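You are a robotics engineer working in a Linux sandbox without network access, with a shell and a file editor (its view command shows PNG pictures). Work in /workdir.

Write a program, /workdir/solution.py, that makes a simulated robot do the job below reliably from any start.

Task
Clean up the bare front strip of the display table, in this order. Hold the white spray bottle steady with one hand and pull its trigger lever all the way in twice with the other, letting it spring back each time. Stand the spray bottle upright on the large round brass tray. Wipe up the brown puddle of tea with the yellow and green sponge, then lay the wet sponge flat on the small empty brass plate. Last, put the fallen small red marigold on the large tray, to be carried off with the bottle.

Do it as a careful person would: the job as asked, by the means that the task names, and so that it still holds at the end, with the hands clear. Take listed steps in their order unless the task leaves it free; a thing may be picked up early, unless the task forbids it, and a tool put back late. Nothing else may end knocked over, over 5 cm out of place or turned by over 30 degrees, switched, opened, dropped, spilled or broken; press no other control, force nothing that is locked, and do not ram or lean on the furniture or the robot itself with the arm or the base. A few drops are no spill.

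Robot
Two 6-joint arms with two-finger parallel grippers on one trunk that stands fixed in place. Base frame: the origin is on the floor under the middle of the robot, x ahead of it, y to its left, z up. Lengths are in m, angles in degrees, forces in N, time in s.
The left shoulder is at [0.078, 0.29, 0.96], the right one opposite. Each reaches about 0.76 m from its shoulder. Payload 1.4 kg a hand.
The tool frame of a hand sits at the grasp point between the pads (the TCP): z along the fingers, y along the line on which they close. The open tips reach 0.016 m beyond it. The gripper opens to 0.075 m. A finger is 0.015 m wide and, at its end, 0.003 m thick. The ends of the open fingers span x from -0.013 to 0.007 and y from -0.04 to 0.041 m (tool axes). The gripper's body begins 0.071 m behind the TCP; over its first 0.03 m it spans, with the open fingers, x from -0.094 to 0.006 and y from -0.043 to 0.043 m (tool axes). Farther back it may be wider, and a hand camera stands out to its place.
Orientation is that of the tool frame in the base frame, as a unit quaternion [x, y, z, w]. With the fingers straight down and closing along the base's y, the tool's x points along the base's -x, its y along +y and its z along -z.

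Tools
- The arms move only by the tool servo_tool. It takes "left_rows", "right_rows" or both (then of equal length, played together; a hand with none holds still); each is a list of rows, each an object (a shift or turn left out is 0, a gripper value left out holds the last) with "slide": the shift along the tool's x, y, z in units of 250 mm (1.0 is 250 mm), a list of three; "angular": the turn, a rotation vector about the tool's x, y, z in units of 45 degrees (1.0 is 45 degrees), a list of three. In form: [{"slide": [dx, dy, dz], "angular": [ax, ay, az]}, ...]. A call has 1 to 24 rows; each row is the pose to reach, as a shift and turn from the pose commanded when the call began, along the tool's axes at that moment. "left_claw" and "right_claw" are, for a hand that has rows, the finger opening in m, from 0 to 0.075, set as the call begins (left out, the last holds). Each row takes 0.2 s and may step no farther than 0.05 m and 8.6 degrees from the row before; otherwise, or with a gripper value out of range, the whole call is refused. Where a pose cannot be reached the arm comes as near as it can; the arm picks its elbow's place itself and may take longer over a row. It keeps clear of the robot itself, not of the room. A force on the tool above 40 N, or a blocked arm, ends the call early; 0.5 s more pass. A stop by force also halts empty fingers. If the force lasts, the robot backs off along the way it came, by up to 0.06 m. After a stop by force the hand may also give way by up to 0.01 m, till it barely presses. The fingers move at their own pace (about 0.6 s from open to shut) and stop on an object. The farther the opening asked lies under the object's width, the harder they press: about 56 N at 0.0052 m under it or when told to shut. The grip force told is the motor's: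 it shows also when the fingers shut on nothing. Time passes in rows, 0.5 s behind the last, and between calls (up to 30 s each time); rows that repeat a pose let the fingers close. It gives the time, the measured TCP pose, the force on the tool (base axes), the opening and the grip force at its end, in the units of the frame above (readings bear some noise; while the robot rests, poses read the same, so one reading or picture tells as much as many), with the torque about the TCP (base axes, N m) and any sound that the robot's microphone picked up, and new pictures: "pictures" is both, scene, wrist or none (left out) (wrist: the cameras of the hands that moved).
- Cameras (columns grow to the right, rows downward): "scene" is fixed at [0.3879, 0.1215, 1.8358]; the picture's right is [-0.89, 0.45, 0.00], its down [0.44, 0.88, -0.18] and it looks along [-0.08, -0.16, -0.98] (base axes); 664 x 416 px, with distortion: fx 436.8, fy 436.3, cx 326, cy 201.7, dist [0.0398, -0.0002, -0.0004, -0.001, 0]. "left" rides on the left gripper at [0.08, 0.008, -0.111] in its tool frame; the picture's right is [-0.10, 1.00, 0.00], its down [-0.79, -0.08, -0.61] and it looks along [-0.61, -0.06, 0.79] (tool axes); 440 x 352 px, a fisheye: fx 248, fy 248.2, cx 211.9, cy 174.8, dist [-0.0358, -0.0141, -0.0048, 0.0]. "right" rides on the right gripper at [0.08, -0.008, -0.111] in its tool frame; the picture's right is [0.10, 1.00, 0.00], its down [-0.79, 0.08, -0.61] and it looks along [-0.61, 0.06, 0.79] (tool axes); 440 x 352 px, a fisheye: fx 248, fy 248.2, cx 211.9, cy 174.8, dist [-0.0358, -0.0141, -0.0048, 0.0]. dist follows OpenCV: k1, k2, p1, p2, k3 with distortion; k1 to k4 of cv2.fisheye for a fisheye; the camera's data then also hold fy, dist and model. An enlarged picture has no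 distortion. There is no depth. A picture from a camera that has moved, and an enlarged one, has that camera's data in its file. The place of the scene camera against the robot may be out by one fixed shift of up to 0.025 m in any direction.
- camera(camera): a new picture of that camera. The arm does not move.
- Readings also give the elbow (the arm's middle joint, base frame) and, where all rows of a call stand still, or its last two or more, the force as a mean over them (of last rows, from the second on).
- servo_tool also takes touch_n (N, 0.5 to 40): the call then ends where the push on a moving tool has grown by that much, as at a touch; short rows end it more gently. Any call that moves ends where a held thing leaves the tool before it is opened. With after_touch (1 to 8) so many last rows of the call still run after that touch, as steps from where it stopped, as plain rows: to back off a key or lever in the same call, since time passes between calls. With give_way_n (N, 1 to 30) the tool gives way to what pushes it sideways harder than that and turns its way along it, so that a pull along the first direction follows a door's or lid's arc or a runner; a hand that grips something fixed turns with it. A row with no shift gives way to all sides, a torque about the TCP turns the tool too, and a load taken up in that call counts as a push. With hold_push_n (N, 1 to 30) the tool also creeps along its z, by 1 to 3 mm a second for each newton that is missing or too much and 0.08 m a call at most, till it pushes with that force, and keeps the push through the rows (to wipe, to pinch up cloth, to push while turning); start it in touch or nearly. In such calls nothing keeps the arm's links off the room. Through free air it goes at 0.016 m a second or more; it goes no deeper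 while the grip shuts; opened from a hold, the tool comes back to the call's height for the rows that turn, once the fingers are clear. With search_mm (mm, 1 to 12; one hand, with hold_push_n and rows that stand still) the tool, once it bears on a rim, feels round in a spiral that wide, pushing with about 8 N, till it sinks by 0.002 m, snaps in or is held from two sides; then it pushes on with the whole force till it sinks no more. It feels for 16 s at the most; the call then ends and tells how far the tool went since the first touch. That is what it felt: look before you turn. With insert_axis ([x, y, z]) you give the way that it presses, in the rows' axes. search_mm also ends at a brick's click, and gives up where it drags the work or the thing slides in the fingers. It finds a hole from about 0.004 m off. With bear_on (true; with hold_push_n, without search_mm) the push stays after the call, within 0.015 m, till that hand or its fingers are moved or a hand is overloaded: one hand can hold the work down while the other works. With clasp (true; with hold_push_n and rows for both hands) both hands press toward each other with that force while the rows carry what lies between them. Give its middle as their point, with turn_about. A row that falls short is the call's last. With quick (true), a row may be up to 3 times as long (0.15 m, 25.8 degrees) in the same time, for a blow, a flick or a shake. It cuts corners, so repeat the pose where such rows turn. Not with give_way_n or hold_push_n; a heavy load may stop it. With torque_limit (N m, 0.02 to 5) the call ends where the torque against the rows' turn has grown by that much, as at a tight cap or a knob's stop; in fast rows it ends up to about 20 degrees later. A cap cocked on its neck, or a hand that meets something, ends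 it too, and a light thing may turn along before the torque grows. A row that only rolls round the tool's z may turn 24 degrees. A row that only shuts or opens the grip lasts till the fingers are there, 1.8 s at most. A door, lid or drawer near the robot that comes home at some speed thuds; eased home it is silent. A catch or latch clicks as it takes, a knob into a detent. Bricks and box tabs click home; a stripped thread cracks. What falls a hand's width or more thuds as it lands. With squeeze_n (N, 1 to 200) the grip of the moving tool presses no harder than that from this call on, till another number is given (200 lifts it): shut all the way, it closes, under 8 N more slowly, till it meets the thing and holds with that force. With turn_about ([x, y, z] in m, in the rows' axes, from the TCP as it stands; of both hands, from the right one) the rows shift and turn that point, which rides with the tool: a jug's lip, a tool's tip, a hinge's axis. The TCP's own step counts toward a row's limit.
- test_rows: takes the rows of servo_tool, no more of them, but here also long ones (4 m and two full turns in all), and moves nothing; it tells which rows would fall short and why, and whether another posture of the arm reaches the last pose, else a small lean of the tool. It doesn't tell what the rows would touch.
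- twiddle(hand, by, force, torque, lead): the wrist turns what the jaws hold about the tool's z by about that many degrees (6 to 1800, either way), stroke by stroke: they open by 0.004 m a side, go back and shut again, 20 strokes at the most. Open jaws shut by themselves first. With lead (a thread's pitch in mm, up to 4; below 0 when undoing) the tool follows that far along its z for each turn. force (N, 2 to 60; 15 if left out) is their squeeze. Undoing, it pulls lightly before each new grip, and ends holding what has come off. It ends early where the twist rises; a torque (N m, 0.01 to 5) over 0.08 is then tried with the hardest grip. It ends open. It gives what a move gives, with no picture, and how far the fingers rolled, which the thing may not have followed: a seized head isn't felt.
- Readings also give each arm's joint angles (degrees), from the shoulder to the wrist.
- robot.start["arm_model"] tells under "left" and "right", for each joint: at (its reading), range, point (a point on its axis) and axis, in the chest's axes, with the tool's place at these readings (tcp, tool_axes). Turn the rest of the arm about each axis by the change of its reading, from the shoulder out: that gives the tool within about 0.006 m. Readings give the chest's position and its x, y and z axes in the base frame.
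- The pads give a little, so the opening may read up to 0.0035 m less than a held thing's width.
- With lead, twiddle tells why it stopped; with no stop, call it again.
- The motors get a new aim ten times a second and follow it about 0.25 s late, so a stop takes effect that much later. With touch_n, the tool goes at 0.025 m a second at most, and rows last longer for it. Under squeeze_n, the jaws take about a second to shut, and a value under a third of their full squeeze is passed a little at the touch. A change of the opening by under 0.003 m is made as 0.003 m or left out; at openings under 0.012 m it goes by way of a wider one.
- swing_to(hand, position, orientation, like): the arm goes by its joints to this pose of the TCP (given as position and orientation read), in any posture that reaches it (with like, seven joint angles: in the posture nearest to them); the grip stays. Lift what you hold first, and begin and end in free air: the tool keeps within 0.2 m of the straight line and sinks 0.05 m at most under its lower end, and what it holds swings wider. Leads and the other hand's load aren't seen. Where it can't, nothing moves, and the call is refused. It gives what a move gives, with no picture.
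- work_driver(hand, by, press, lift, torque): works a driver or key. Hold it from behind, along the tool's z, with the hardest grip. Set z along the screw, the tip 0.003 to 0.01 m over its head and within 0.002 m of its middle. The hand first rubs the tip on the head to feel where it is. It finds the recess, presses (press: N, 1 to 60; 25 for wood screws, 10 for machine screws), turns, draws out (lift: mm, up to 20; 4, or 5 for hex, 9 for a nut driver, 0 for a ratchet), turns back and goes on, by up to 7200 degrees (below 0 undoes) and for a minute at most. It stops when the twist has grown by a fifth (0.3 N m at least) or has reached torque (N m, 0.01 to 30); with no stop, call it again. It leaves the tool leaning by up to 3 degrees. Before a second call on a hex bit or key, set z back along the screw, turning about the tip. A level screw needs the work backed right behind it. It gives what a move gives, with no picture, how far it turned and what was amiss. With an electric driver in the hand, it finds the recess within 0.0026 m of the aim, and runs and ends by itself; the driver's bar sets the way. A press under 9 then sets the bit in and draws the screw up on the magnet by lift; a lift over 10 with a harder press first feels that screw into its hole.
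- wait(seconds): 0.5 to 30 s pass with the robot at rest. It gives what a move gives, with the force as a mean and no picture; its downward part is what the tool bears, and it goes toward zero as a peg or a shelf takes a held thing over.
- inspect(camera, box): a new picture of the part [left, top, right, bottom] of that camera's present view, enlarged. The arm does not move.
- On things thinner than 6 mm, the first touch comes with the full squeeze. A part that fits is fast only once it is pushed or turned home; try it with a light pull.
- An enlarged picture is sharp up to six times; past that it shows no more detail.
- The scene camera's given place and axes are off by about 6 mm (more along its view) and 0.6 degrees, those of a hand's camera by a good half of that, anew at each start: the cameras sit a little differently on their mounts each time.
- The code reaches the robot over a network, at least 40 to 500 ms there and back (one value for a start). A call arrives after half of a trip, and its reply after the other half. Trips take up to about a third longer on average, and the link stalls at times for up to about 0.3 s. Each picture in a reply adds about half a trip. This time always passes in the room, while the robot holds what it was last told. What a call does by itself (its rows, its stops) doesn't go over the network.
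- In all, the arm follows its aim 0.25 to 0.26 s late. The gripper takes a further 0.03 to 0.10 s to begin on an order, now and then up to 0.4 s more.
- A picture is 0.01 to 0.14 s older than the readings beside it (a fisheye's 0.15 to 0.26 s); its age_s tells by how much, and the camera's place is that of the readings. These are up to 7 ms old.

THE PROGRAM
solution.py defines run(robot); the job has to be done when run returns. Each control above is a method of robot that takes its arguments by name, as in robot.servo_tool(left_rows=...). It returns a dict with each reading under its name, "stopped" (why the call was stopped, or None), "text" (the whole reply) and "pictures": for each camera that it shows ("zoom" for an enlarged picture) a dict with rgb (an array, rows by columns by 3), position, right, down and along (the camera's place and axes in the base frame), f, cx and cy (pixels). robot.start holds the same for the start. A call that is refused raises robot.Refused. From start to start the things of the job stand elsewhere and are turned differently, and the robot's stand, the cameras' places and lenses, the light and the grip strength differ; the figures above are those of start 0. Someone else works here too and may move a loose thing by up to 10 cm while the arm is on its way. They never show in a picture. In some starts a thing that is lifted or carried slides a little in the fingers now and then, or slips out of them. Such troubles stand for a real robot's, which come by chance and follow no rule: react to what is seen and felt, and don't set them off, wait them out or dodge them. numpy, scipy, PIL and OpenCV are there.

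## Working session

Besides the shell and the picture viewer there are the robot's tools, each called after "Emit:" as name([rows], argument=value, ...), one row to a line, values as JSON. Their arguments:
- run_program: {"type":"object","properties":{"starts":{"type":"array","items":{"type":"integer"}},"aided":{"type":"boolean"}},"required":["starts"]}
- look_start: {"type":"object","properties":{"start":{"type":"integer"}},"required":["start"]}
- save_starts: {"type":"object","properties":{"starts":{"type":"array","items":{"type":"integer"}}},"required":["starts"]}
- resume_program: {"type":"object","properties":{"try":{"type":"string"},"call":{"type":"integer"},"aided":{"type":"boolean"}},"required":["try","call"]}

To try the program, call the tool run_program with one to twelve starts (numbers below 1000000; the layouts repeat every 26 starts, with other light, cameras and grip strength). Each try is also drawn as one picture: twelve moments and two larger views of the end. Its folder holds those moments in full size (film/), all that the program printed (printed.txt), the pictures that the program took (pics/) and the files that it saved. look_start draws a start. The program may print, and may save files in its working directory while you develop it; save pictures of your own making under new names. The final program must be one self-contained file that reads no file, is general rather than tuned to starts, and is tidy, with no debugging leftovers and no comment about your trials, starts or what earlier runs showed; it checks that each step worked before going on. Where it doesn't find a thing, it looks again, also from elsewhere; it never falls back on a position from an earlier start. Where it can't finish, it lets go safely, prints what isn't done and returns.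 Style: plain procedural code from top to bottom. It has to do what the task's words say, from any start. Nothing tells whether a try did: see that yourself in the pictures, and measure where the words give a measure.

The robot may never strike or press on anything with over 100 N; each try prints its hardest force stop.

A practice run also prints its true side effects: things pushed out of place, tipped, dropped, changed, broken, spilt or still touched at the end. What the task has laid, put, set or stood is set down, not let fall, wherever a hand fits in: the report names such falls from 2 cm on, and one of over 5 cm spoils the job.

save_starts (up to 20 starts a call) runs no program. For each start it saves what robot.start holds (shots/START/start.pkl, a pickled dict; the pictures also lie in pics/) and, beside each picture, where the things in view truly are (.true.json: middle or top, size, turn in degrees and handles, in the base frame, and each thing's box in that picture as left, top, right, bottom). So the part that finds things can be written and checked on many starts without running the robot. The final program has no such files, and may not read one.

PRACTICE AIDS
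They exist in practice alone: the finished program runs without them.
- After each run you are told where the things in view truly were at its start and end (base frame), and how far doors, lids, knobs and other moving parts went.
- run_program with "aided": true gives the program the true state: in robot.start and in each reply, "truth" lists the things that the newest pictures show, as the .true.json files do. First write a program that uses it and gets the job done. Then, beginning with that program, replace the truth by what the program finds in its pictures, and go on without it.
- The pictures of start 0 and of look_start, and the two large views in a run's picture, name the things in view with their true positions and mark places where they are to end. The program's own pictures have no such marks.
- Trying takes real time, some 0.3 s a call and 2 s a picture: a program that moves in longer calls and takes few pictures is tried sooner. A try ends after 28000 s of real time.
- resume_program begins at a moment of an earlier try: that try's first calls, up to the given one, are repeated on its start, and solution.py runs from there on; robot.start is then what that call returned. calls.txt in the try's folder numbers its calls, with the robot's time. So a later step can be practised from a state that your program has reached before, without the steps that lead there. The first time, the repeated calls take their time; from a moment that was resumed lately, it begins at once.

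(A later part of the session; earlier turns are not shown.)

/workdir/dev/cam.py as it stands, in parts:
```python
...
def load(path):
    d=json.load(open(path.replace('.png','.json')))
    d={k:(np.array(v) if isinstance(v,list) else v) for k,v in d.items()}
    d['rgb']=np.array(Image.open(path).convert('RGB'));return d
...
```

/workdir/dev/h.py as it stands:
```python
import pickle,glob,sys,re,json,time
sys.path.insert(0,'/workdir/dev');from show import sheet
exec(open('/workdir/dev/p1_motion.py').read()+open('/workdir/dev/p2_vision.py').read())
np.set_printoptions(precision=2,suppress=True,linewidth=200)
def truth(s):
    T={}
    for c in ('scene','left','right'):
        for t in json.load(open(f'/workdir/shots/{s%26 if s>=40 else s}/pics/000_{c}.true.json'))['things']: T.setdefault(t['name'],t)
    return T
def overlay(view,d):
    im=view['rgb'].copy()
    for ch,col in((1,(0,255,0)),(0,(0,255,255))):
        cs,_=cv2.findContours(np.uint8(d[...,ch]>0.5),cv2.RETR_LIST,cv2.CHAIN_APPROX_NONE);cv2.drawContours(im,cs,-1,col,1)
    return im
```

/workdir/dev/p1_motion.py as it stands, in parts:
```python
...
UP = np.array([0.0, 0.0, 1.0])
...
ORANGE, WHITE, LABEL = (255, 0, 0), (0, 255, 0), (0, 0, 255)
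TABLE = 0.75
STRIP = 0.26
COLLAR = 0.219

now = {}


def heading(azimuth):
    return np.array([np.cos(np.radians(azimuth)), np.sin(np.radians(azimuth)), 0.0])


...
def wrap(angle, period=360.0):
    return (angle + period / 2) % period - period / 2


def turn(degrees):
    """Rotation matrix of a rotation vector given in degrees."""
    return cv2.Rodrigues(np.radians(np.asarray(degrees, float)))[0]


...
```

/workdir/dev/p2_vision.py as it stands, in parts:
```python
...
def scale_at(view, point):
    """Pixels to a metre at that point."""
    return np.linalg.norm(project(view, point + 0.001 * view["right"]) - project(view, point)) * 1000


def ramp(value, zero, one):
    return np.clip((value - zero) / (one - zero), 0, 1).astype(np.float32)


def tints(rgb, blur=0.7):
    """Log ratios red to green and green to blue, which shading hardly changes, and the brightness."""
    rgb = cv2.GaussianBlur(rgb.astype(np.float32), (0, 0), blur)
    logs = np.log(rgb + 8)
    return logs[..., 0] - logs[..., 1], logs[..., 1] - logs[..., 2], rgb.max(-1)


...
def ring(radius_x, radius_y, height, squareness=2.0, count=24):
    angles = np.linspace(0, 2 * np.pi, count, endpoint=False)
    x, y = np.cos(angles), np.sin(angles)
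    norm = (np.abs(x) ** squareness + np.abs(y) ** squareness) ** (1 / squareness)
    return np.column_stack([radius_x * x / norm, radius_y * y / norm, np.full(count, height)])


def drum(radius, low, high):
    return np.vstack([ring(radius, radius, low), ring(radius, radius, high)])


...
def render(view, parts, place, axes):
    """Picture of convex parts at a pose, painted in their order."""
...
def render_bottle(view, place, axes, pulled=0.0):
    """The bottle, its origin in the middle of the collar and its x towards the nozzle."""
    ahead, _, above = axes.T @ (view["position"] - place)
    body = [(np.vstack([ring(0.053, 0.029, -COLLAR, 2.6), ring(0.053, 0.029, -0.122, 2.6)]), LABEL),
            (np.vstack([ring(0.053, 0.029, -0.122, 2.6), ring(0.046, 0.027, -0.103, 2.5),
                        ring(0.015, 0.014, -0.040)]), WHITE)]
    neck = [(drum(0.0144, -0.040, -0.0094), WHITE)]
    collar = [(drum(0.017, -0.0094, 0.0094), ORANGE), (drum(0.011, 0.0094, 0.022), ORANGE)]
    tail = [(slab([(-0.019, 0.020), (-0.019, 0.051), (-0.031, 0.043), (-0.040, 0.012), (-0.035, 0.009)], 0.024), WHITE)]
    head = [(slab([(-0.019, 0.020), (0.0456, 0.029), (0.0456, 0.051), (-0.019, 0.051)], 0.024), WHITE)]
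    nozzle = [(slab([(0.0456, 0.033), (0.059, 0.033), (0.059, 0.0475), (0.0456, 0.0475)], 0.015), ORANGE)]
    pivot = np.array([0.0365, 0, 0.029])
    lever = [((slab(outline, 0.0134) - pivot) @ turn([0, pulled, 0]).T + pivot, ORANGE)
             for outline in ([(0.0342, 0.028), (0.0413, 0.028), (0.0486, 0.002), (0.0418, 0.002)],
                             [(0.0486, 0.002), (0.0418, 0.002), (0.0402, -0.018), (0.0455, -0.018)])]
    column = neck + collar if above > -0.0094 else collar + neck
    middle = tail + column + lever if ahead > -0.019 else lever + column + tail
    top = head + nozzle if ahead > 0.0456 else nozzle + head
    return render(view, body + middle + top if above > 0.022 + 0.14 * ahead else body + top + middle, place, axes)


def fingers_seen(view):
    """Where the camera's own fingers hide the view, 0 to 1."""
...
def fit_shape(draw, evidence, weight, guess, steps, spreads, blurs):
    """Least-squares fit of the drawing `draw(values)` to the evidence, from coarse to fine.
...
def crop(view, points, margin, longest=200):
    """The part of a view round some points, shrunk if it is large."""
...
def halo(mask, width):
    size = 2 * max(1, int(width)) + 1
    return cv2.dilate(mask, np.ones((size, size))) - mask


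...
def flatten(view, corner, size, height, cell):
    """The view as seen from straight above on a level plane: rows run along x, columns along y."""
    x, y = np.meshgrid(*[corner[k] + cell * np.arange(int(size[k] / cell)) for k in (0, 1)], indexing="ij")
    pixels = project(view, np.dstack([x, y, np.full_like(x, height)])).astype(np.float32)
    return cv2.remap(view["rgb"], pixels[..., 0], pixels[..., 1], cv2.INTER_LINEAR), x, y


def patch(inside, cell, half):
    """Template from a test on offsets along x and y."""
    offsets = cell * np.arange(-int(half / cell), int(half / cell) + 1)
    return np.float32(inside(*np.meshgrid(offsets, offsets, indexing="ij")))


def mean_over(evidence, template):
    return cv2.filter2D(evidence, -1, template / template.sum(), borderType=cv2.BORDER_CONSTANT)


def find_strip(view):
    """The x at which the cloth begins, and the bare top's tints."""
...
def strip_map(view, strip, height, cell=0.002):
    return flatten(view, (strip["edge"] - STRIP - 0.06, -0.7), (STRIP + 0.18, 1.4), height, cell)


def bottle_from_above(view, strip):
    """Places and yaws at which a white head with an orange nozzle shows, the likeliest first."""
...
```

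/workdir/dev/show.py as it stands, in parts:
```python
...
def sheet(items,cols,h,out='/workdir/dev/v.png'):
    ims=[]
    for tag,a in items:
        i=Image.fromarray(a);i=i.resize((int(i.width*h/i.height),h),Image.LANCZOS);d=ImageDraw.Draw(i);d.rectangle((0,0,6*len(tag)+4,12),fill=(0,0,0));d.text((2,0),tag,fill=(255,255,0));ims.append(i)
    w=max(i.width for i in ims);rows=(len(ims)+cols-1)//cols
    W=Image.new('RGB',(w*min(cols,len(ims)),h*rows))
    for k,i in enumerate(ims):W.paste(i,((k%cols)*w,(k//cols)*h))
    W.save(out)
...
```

```bash
cd /workdir; python3 - <<'E'
s=open('dev/p2_vision.py').read()
for a,b in [('0.059,','0.0597,'),('0.033)','0.0335)'),('0.0475','0.0473'),('0.015), ORANGE','0.0156), ORANGE'),('0.0342','0.0346'),('0.0413','0.0416'),('0.0486','0.0489'),('0.0418','0.0421'),('0.0402, -0.018','0.0405, -0.019'),('0.0455, -0.018','0.0453, -0.019')]:
    s=s.replace(a,b)
s+='''

def sponge_green(rgb):
    warm, yellow, _ = tints(rgb)
    return ramp(warm, -0.1, -0.3) * ramp(yellow, 0.1, 0.22)


def marigold_red(rgb):
    warm, yellow, _ = tints(rgb)
    return ramp(warm, 0.45, 0.75) * ramp(warm - 2 * yellow, -0.1, 0.1)


def brass(rgb, strip):
    """How surely each pixel is brass, and how much it tells: glare and the grey arm tell nothing."""
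    warm, yellow, bright = tints(rgb)
    metal = ramp(yellow - strip["yellow"] - 0.5 * np.minimum(warm - strip["warm"], 0), 0.06, 0.16)
    metal *= ramp(warm, -0.25, -0.1) * ramp(warm, 0.6, 0.45)
    colourless = ramp(np.hypot(warm - strip["warm"] + 0.12, yellow - strip["yellow"] + 0.09), 0.11, 0.06)
    return metal, np.maximum(metal, 1 - colourless)


def sponge_pad(low=-0.006, high=0.0):
    """The green pad, or with other heights any layer of the sponge; origin in the middle of its top."""
    corners = [np.array([x * (SPONGE[0] / 2 - 0.007), y * (SPONGE[1] / 2 - 0.007), 0]) for x in (-1, 1) for y in (-1, 1)]
    return np.vstack([drum(0.007, low, high) + corner for corner in corners])


def dish_shape(radius, depth):
    return np.vstack([ring(radius, radius, 0, count=60), ring(radius - 0.012, radius - 0.012, -depth, count=60)])


def marigold_shape():
    return np.vstack([ring(radius, radius, height)
                      for radius, height in ((0.008, -0.011), (0.0155, -0.004), (0.0155, 0.003), (0.009, 0.011))])


def fit_solid(view, points, colours, place, yaw, spreads, blurs=(6, 3, 1)):
    """Refine the place, yaw and lean of a convex thing of one colour; `colours` gives evidence and weight."""
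    view = crop(view, points @ turn(UP * yaw).T + place, 0.03 * scale_at(view, place))
    if view is None:
        return None
    evidence, weight = colours(view)
    weight = weight * (1 - fingers_seen(view)) * (ndimage.maximum_filter(view["rgb"].max(-1), 3) > 12)

    def pose(values):
        return values[:3], turn([*values[4:], 0]) @ turn(UP * values[3])

    def draw(values):
        return render(view, [(points, WHITE)], *pose(values))[..., 1]

    sharp = 0.001 * scale_at(view, place)
    values = fit_shape(draw, evidence, weight, [*place, yaw, 0, 0], [0.001, 0.001, 0.001, 2, 2, 2], spreads,
                       np.maximum(0.8, sharp * np.array(blurs)))
    drawn = draw(values)
    spilt = (halo(drawn, 4 * sharp) * evidence * weight).sum()
    match = (drawn * evidence * weight).sum() / ((drawn * weight).sum() + spilt + 1)
    return dict(place=pose(values)[0], axes=pose(values)[1], yaw=values[3], match=match)


def peak(score, x, y, height):
    best = np.unravel_index(score.argmax(), score.shape)
    return np.array([x[best[-2:]], y[best[-2:]], height]), score[best], best[0]


def find_sponge(view, strip):
    rgb, x, y = strip_map(view, strip, TABLE + SPONGE[2], 0.003)
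    green = sponge_green(rgb)
    yaws, scores = np.arange(0, 180, 10), []
    for yaw in yaws:
        def box(margin):
            return patch(lambda dx, dy: (np.abs(dx * heading(yaw)[0] + dy * heading(yaw)[1]) < SPONGE[0] / 2 + margin)
                         & (np.abs(dy * heading(yaw)[0] - dx * heading(yaw)[1]) < SPONGE[1] / 2 + margin), 0.003, 0.08)
        scores.append(mean_over(green, box(0)) - mean_over(green, box(0.016) - box(0.003)))
    place, score, which = peak(np.array(scores) - 0.25 * (x > strip["edge"] + 0.01), x, y, TABLE + SPONGE[2])
    if score < 0.45:
        return None
    found = fit_solid(view, sponge_pad(), lambda part: (sponge_green(part["rgb"]), 1.0), place, yaws[which],
                      [0.02, 0.02, view_slack(view), 30, *[view_lean(view)] * 2])
    return found if found and found["match"] > 0.7 else None


def find_marigold(view, strip):
    rgb, x, y = strip_map(view, strip, TABLE + 0.014)
    red = marigold_red(rgb)
    score = (mean_over(red, patch(lambda dx, dy: np.hypot(dx, dy) < 0.015, 0.002, 0.016))
             - 1.5 * mean_over(red, patch(lambda dx, dy: np.abs(np.hypot(dx, dy) - 0.029) < 0.005, 0.002, 0.035)))
    place, score, _ = peak(score - 0.3 * (x > strip["edge"] + 0.01), x, y, TABLE + 0.012)
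    if score < 0.4:
        return None
    found = fit_solid(view, marigold_shape(), lambda part: (marigold_red(part["rgb"]), 1.0), place, 0,
                      [0.02, 0.02, view_slack(view), 0.01, 0.01, 0.01], (3, 1))
    return found if found and found["match"] > 0.6 else None


def find_dish(view, strip, dish):
    radius, depth = dish
    rgb, x, y = strip_map(view, strip, TABLE + depth, 0.003)
    metal, weight = brass(rgb, strip)

    def band(evidence, inner, outer):
        return mean_over(evidence, patch(lambda dx, dy: (np.hypot(dx, dy) >= inner) & (np.hypot(dx, dy) < outer),
                                         0.003, outer))
    votes = (2 * metal - 1) * weight * (rgb.max(-1) > 0)
    score = (band(votes, radius - 0.014, radius - 0.002) + 0.3 * band(votes, 0, radius - 0.014)
             - 1.5 * band(metal, radius + 0.005, radius + 0.017))
    place, score, _ = peak(score, x, y, TABLE + depth)
    if score < 0.25:
        return None
    found = fit_solid(view, dish_shape(radius, depth), lambda part: brass(part["rgb"], strip), place, 0,
                      [0.02, 0.02, view_slack(view), 0.01, *[view_lean(view)] * 2])
    return found if found and found["match"] > 0.6 else None


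def view_slack(view):
    """How far the height of a thing on the table may seem off in this view."""
    return 0.015 if "hand" in view else 1e-4


def view_lean(view):
    return 3.0 if "hand" in view else 0.01


def find_tea(view, strip, others):
    """Points of the bare strip that are wet with tea; `others` are (place, radius) of things to leave out."""
    rgb, x, y = flatten(view, (strip["edge"] - STRIP + 0.003, -0.7), (STRIP - 0.009, 1.4), TABLE, 0.001)
    warm, yellow, bright = tints(rgb, 1.2)
    free = ndimage.minimum_filter(bright, 7) > 0
    for place, radius in others:
        free &= np.hypot(x - place[0], y - place[1]) > radius
    tea = (free & (yellow - strip["yellow"] > 0.1 + 0.6 * np.maximum(warm - strip["warm"], 0))
           & (np.abs(warm - strip["warm"] - 0.06) < 0.14) & (bright > 60))
    return ndimage.binary_opening(tea, np.ones((3, 3))), x, y
'''
open('dev/p2_vision.py','w').write(s)
s=open('dev/p1_motion.py').read()
s=s.replace("COLLAR = 0.219\n","COLLAR = 0.219\nSPONGE = (0.09, 0.06, 0.032)\nTRAY, PLATE = (0.115, 0.02), (0.072, 0.016)\n")
open('dev/p1_motion.py','w').write(s)
E
cat > dev/t4.py <<'E'
exec(open('dev/h.py').read())
np.set_printoptions(precision=0,suppress=True,linewidth=200)
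V=[(s,pickle.load(open(f'shots/{s}/start.pkl','rb'))['pictures']['scene']) for s in range(40)]
for f in sorted(glob.glob('runs/00[67]*/data.pkl')):
    V+=[(int(f.split('start')[1].split('/')[0]),d['pictures']['scene']) for d in pickle.load(open(f,'rb')) if d['tag']=='scene']
it=[]
for s,v in V[int(sys.argv[1]):]:
    T=truth(s);t=time.time();st=find_strip(v);o=[]
    F=dict(sponge=find_sponge(v,st),mar=find_marigold(v,st),tray=find_dish(v,st,TRAY),plate=find_dish(v,st,PLATE))
    for k,n in(('sponge','sponge'),('mar','red marigold'),('tray','large brass tray'),('plate','empty brass plate')):
        o.append(f"{k[0]} {(F[k]['place'][:2]-T[n]['centre'][:2])*1000} {F[k]['match']:.2f}" if F[k] else k+' None')
    c=bottle_from_above(v,st);b=T['spray bottle']
    o.append(f"b {(c[0][0][:2]-b['centre'][:2])*1000} {wrap(c[0][1]-b['yaw']-180):.0f}" if c else 'b None')
    print(s,f"{st['edge']:.2f}",*o)
    oth=[(F[k]['place'],r) for k,r in(('sponge',.06),('tray',.122),('plate',.079)) if F[k]]
    m,x,y=find_tea(v,st,oth);im=flatten(v,(x[0,0],y[0,0]),(STRIP-0.009,1.4),TABLE,0.001)[0].copy()
    cv2.drawContours(im,cv2.findContours(np.uint8(m),cv2.RETR_LIST,cv2.CHAIN_APPROX_NONE)[0],-1,(0,0,255),2);it.append((str(s),im[:,300:1200]))
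sheet(it[-24:],4,130)
E
python3 dev/t4.py 20
```

```text
20 0.65 s [ 1. -4.] 0.91 m [ 1. -3.] 0.87 t [-1. -1.] 0.76 p [ 2. -3.] 0.94 b [-1.  0.] 1
21 0.65 s [ 6. -7.] 0.93 m [ 6. -4.] 0.79 t [ 5. -7.] 0.96 p [-100.  574.] 0.91 b [ 1. -2.] -2
22 0.61 s [ 10. -15.] 0.90 m [ 12. -15.] 0.80 t [  9. -13.] 0.74 p [ 11. -17.] 0.96 b [  6. -13.] 0
23 0.61 s [  7. -23.] 0.90 m [ 12. -21.] 0.86 tray None p [  9. -27.] 0.95 b [  4. -25.] 0
24 0.72 s [15. -6.] 0.88 m [19. -4.] 0.84 t [14.  0.] 0.77 p [17. -7.] 0.96 b [18. -1.] 4
25 0.65 s [ -1. -16.] 0.86 m [  1. -15.] 0.78 t [ -1. -14.] 0.73 p [  1. -16.] 0.95 b [ -2. -15.] 0
26 0.59 s [-5.  9.] 0.86 m [-4. 10.] 0.83 t [-3. 12.] 0.77 p [-8. 10.] 0.96 b [-6.  4.] -2
27 0.60 s [-0. 17.] 0.93 m [ 3. 19.] 0.71 t [ 8. 22.] 0.95 p [-41. 584.] 0.90 b [ 6. 16.] -12
28 0.65 s [4. 9.] 0.92 m [ 7. 15.] 0.83 t [ 7. 14.] 0.88 p [3. 4.] 0.67 b [ 5. 10.] -1
29 0.63 s [ 27. -10.] 0.89 m [30. -7.] 0.84 t [27. -3.] 0.77 p [ 28. -11.] 0.96 b [28. -8.] -4
30 0.67 s [26. -1.] 0.93 m [30. -1.] 0.83 t [31.  3.] 0.71 p [25. -2.] 0.94 b [24. -6.] 0
31 0.61 s [6. 1.] 0.90 m [10.  0.] 0.85 t [12.  3.] 0.81 p [ 7. -2.] 0.97 b [ 7. -2.] -2
32 0.57 s [17.  3.] 0.94 m [18.  6.] 0.86 t [18.  8.] 0.70 p [19.  2.] 0.97 b [17.  4.] 1
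33 0.66 s [ 5. -3.] 0.90 m [10.  1.] 0.88 t [7. 7.] 0.83 p [ 8. -5.] 0.95 b [ 7. -2.] 0
34 0.61 s [ 6. -3.] 0.93 m [ 8. -0.] 0.89 t [7. 1.] 0.90 p [10. -5.] 0.94 b [ 5. -1.] 2
35 0.70 s [  5. -10.] 0.70 m [ 3. -9.] 0.75 t [-2. -5.] 0.74 p [  2. -11.] 0.95 b [-1.  1.] 13
36 0.60 sponge None m [ 6. 11.] 0.81 t [ 2. 15.] 0.71 p [7. 9.] 0.96 b [0. 7.] -8
37 0.65 s [-2.  2.] 0.89 m [0. 4.] 0.82 t [2. 6.] 0.84 p [-4. -0.] 0.96 b [-3.  3.] -2
38 0.60 s [ 4. 10.] 0.74 m [3. 8.] 0.85 t [ 2. 10.] 0.72 p [-1.  5.] 0.77 b [3. 7.] -4
39 0.60 s [ 2. -5.] 0.91 m [ 5. -4.] 0.84 t [2. 1.] 0.73 p [ 2. -6.] 0.96 b [ 3. -2.] 0
1 0.60 s [ 5. -5.] 0.85 m [ 6. -4.] 0.80 t [ 6. -3.] 0.85 p [ 6. -5.] 0.96 b [6. 0.] -2
6 0.55 s [ 1. 16.] 0.76 m [ 4. 17.] 0.89 t [ 4. 18.] 0.98 p [ 5. 13.] 0.97 b [ 3. 16.] 1
0 0.61 s [ 14. -10.] 0.91 m [13. -8.] 0.84 t [13. -5.] 0.83 p [ 14. -11.] 0.96 b [ 10. -12.] -2
10 0.61 s [14. -2.] 0.96 m [17.  0.] 0.91 t [16.  4.] 0.79 p [13. -4.] 0.96 b [16. -5.] 2
15 0.59 s [-11. -17.] 0.93 m [ -6. -18.] 0.83 t [ -6. -11.] 0.93 p [-11. -22.] 0.94 b [-11. -13.] -3
17 0.59 s [-4. -6.] 0.95 m [-2. -4.] 0.88 t [-4.  0.] 0.85 p [-3. -6.] 0.96 b [1. 0.] 4
21 0.65 s [ 6. -8.] 0.93 m [ 7. -5.] 0.76 t [ 5. -7.] 0.97 p [-69. 538.] 0.91 b [-1. -4.] -2
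7 0.66 s [13. -7.] 0.93 m [16. -5.] 0.80 t [13. -2.] 0.72 p [13. -8.] 0.96 b [11. -8.] 0
9 0.69 s [-3. -1.] 0.91 m [-1. -1.] 0.72 t [-2.  1.] 0.71 p [-5. -1.] 0.95 b [-67.  53.] 113
```

View /workdir/dev/v.png

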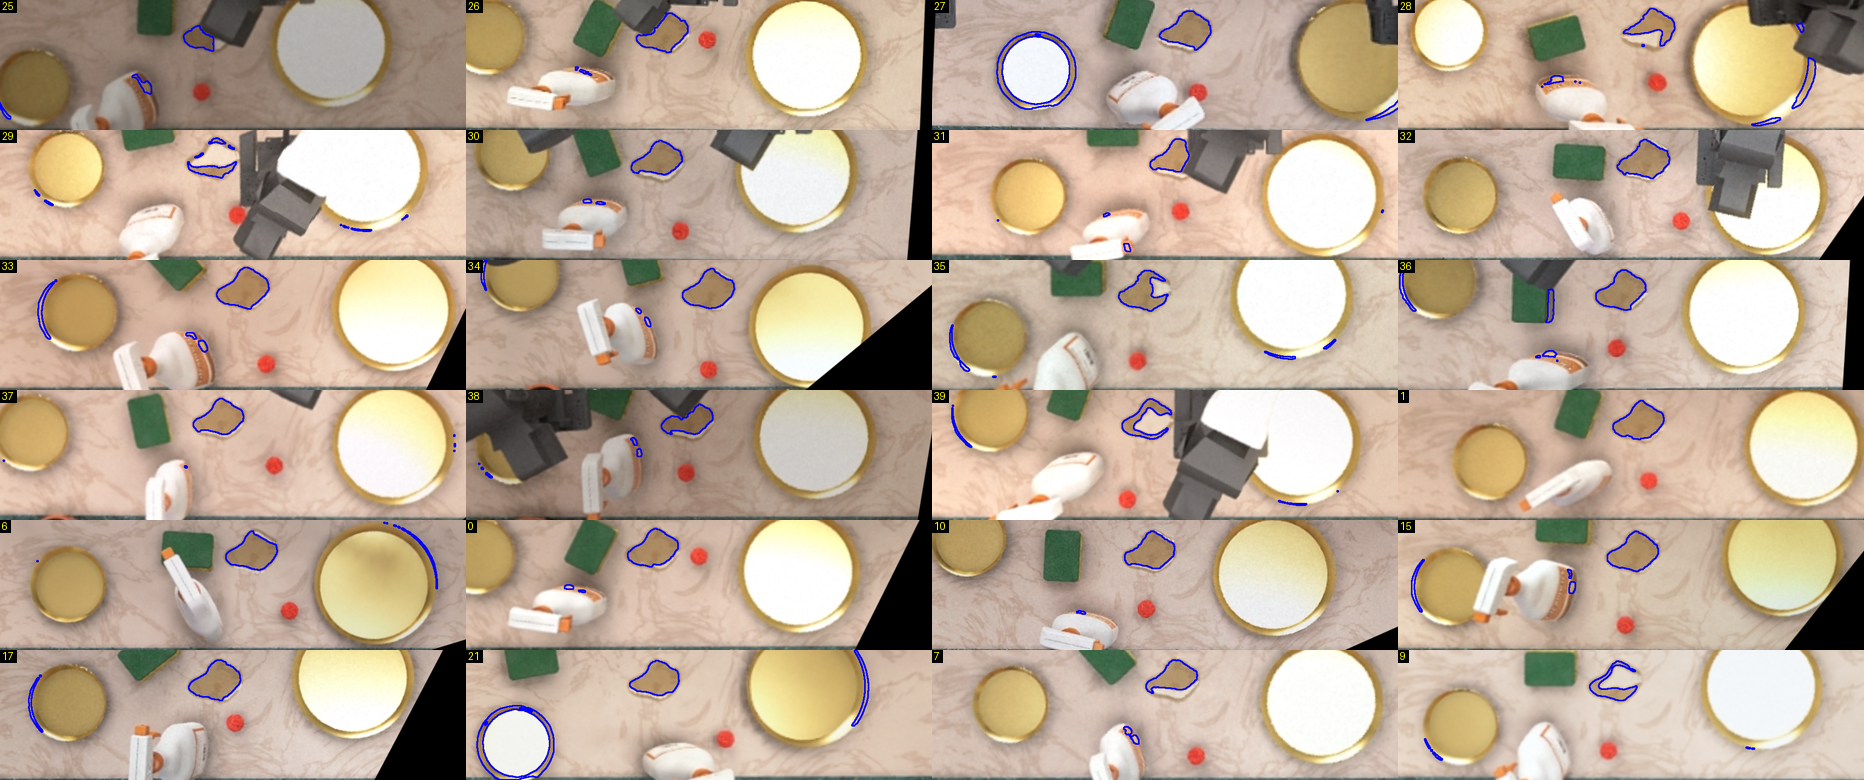

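```bash
cd /workdir && ls -la . dev runs && cat dev/p1_motion.py
```

```text
.:
total 44
drwxr-xr-x  7 agent agent 4096 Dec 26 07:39 .
drwxr-xr-x 22 root  root  4096 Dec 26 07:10 ..
drwxr-xr-x  2 agent agent 4096 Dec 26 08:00 dev
drwxr-xr-x  2 agent agent 4096 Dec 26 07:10 pics
drwxr-xr-x 14 agent agent 4096 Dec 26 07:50 runs
drwxr-xr-x 42 agent agent 4096 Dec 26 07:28 shots
-rw-r--r--  1 agent agent 8890 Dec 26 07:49 solution.py
drwxr-xr-x  3 agent agent 4096 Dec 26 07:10 start0

dev:
total 16460
drwxr-xr-x 2 agent agent    4096 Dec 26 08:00 .
drwxr-xr-x 7 agent agent    4096 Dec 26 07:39 ..
-rw-r--r-- 1 agent agent    1603 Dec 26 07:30 base.py
-rw-r--r-- 1 agent agent    3182 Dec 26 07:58 calib.py
-rw-r--r-- 1 agent agent     918 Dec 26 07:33 cam.py
-rw-r--r-- 1 agent agent    1259 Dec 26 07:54 col.py
-rw-r--r-- 1 agent agent    2315 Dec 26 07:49 collect.py
-rw-r--r-- 1 agent agent    1051 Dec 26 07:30 e1.py
-rw-r--r-- 1 agent agent     998 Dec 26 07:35 e2.py
-rw-r--r-- 1 agent agent     687 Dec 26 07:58 h.py
-rw-r--r-- 1 agent agent    2412 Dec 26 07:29 kin.py
-rw-r--r-- 1 agent agent 2650682 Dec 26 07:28 m0.png
-rw-r--r-- 1 agent agent 2543897 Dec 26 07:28 m1.png
-rw-r--r-- 1 agent agent 2587311 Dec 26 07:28 m2.png
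-rw-r--r-- 1 agent agent 2529040 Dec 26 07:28 m3.png
-rw-r--r-- 1 agent agent 2693400 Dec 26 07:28 m4.png
-rw-r--r-- 1 agent agent     546 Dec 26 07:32 mont.py
-rw-r--r-- 1 agent agent    6750 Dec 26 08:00 p1_motion.py
-rw-r--r-- 1 agent agent   20667 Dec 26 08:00 p2_vision.py
-rw-r--r-- 1 agent agent     895 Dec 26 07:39 reach.py
-rw-r--r-- 1 agent agent     861 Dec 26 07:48 show.py
-rw-r--r-- 1 agent agent    1383 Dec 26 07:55 t1.py
-rw-r--r-- 1 agent agent     679 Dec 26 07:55 t2.py
-rw-r--r-- 1 agent agent    1108 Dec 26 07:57 t3.py
-rw-r--r-- 1 agent agent    1359 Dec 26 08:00 t4.py
-rw-r--r-- 1 agent agent     946 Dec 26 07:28 tab.py
-rw-r--r-- 1 agent agent 1865947 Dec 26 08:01 v.png
-rw-r--r-- 1 agent agent 1856437 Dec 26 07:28 w.png

runs:
total 56
drwxr-xr-x 14 agent agent 4096 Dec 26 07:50 .
drwxr-xr-x  7 agent agent 4096 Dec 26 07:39 ..
drwxr-xr-x  3 agent agent 4096 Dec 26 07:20 002_start1
drwxr-xr-x  4 agent agent 4096 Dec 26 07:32 004_start0
drwxr-xr-x  4 agent agent 4096 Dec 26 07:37 005_start14
drwxr-xr-x  4 agent agent 4096 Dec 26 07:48 006_start1
drwxr-xr-x  4 agent agent 4096 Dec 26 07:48 006_start6
drwxr-xr-x  4 agent agent 4096 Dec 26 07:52 007_start0
drwxr-xr-x  4 agent agent 4096 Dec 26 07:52 007_start10
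drwxr-xr-x  4 agent agent 4096 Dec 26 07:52 007_start15
drwxr-xr-x  4 agent agent 4096 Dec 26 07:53 007_start17
drwxr-xr-x  4 agent agent 4096 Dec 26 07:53 007_start21
drwxr-xr-x  4 agent agent 4096 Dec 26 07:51 007_start7
drwxr-xr-x  4 agent agent 4096 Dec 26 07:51 007_start9
import cv2
import numpy as np
from scipy import ndimage
from scipy.optimize import minimize
from scipy.spatial.transform import Rotation

UP = np.array([0.0, 0.0, 1.0])
SIDE = {"left": 1.0, "right": -1.0}
JOINTS = [0, 1, 3, 4, 5, 6]
ORANGE, WHITE, LABEL = (255, 0, 0), (0, 255, 0), (0, 0, 255)
TABLE = 0.75
STRIP = 0.26
COLLAR = 0.219
SPONGE = (0.09, 0.06, 0.032)
TRAY, PLATE = (0.115, 0.02), (0.072, 0.016)

now = {}


def heading(azimuth):
    return np.array([np.cos(np.radians(azimuth)), np.sin(np.radians(azimuth)), 0.0])


def azimuth_of(vector):
    return np.degrees(np.arctan2(vector[1], vector[0]))


def wrap(angle, period=360.0):
    return (angle + period / 2) % period - period / 2


def turn(degrees):
    """Rotation matrix of a rotation vector given in degrees."""
    return cv2.Rodrigues(np.radians(np.asarray(degrees, float)))[0]


def turn_of(matrix):
    return Rotation.from_matrix(matrix).as_rotvec(degrees=True)


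def attitude(azimuth, pitch):
    """Tool axes with the fingers pointing to `azimuth`, `pitch` below level, closing sideways."""
    along = heading(azimuth) * np.cos(np.radians(pitch)) - UP * np.sin(np.radians(pitch))
    across = heading(azimuth + 90)
    return np.column_stack([np.cross(across, along), across, along])


def tool(hand):
    return np.array(now[hand + "_position"]), Rotation.from_quat(now[hand + "_orientation"]).as_matrix()


def joints(hand):
    return np.array(now[hand + "_joint angles"])[JOINTS]


def gap(hand):
    return now[hand + "_finger_gap"]


def forward(hand, angles):
    """Tool place and axes, and each joint's point and axis, at these joint angles."""
    model = now["arm_model"][hand]
    axes, shift = np.eye(3), np.array(now["chest position"], float)
    points, hinges = [], []
    for angle, index in zip(angles, JOINTS):
        point, hinge = np.array(model["point"][index]), np.array(model["axis"][index])
        points.append(axes @ point + shift)
        hinges.append(axes @ hinge)
        step = turn(hinge * (angle - model["at"][index]))
        shift = shift + axes @ (point - step @ point)
        axes = axes @ step
    return axes @ model["tcp"] + shift, axes @ np.array(model["tool_axes"]).T, np.array(points), np.array(hinges)


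def shoulder(hand):
    return np.array(now["arm_model"][hand]["point"][0]) * [1, 1, 0]


def outward(hand, place):
    return azimuth_of(np.asarray(place) - shoulder(hand))


def inverse(hand, place, axes):
    """Joint angles for a pose, and the degrees left to the nearest joint limit (below 0: out of reach)."""
    low, high = np.array(now["arm_model"][hand]["range"])[JOINTS].T
    angles = np.array([-SIDE[hand] * outward(hand, place - 0.15 * axes[:, 2]), 30, 80, 20, 90, 0.0])
    for _ in range(40):
        at, at_axes, points, hinges = forward(hand, angles)
        error = np.r_[place - at, 0.2 * np.radians(turn_of(axes @ at_axes.T))]
        if np.linalg.norm(error) < 3e-4:
            straight_elbow = (angles[2] - 25) / 2
            return angles, min((angles - low).min(), (high - angles).min(), straight_elbow)
        jacobian = np.vstack([np.cross(hinges, at - points).T, 0.2 * hinges.T])
        step = np.degrees(jacobian.T @ np.linalg.solve(jacobian @ jacobian.T + 1e-4 * np.eye(6), error))
        angles = np.clip(angles + step * min(1, 25 / np.abs(step).max()), low, high)
    return angles, -5 - 500 * np.linalg.norm(error)


def leeway(hand, place, axes):
    return inverse(hand, place, axes)[1]


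def play(robot, hand, start, poses, claw=None, **options):
    """Run through poses, taken relative to `start`. True unless the robot stopped on the way."""
    for first in range(0, len(poses), 24):
        batch = poses[first:first + 24]
        options[hand + "_rows"] = [{"slide": (start[1].T @ (place - start[0]) / 0.25).tolist(),
                                    "angular": (turn_of(start[1].T @ axes) / 45).tolist()} for place, axes in batch]
        if claw is not None:
            options[hand + "_claw"] = float(np.clip(claw, 0.0, 0.075))
        now.update(robot.servo_tool(**options))
        if now["stopped"]:
            return False
        start = batch[-1]
    return True


def line(start, place, axes, step=0.02, angle=6.0):
    shift, twist = place - start[0], turn_of(start[1].T @ axes)
    count = int(max(1, np.ceil(np.linalg.norm(shift) / step), np.ceil(np.linalg.norm(twist) / angle)))
    return [(start[0] + shift * part, start[1] @ turn(twist * part)) for part in np.arange(1, count + 1) / count]


def move(robot, hand, place, axes=None, step=0.02, angle=6.0, **options):
    """Straight move from the measured pose, so that a steady sag is carried along."""
    start = tool(hand)
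    return play(robot, hand, start, line(start, place, start[1] if axes is None else axes, step, angle), **options)


def settle(robot, hand, place, axes, within=0.002, tries=4, step=0.015, **options):
    """Move, then correct what joint friction has left over."""
    for _ in range(tries):
        if not move(robot, hand, place, axes, step, **options):
            return False
        if np.linalg.norm(tool(hand)[0] - place) < within:
            break
    return True


def grip(robot, hand, opening, rows=4, **options):
    return play(robot, hand, tool(hand), [tool(hand)] * rows, claw=opening, **options)


def sweep(robot, hand, waypoints, **options):
    """Move through joint-space waypoints."""
    angles = joints(hand)
    start = forward(hand, angles)[:2]
    poses = [start]
    for target in waypoints:
        fine = [forward(hand, angles + (target - angles) * part)[:2] for part in np.linspace(0, 1, 121)]
        for before, pose in zip(fine, fine[1:]):
            if np.linalg.norm(pose[0] - poses[-1][0]) > 0.04 or np.linalg.norm(turn_of(poses[-1][1].T @ pose[1])) > 8:
                poses.append(before)
        poses.append(fine[-1])
        angles = target
    return play(robot, hand, start, poses[1:], **options)


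def folded(hand, azimuth):
    """Joint angles with the hand drawn in and high, clear of all that stands on the table."""
    return inverse(hand, shoulder(hand) + 0.21 * heading(azimuth) + 1.07 * UP, attitude(azimuth, 60))[0]


def fold_to(robot, hand, azimuth, beyond=(), **options):
    facing = -SIDE[hand] * joints(hand)[0]
    return sweep(robot, hand, [folded(hand, facing), folded(hand, azimuth), *beyond], **options)


def park(robot, hand):
    return fold_to(robot, hand, 65 * SIDE[hand])


def reach(robot, hand, place, axes, rise, **options):
    """Draw the arm in, swing it round and come down to the pose from `rise` above it."""
    angles = inverse(hand, place, axes)[0]
    above = inverse(hand, place + rise * UP, axes)[0]
    return fold_to(robot, hand, -SIDE[hand] * angles[0], [above, angles], **options)
```

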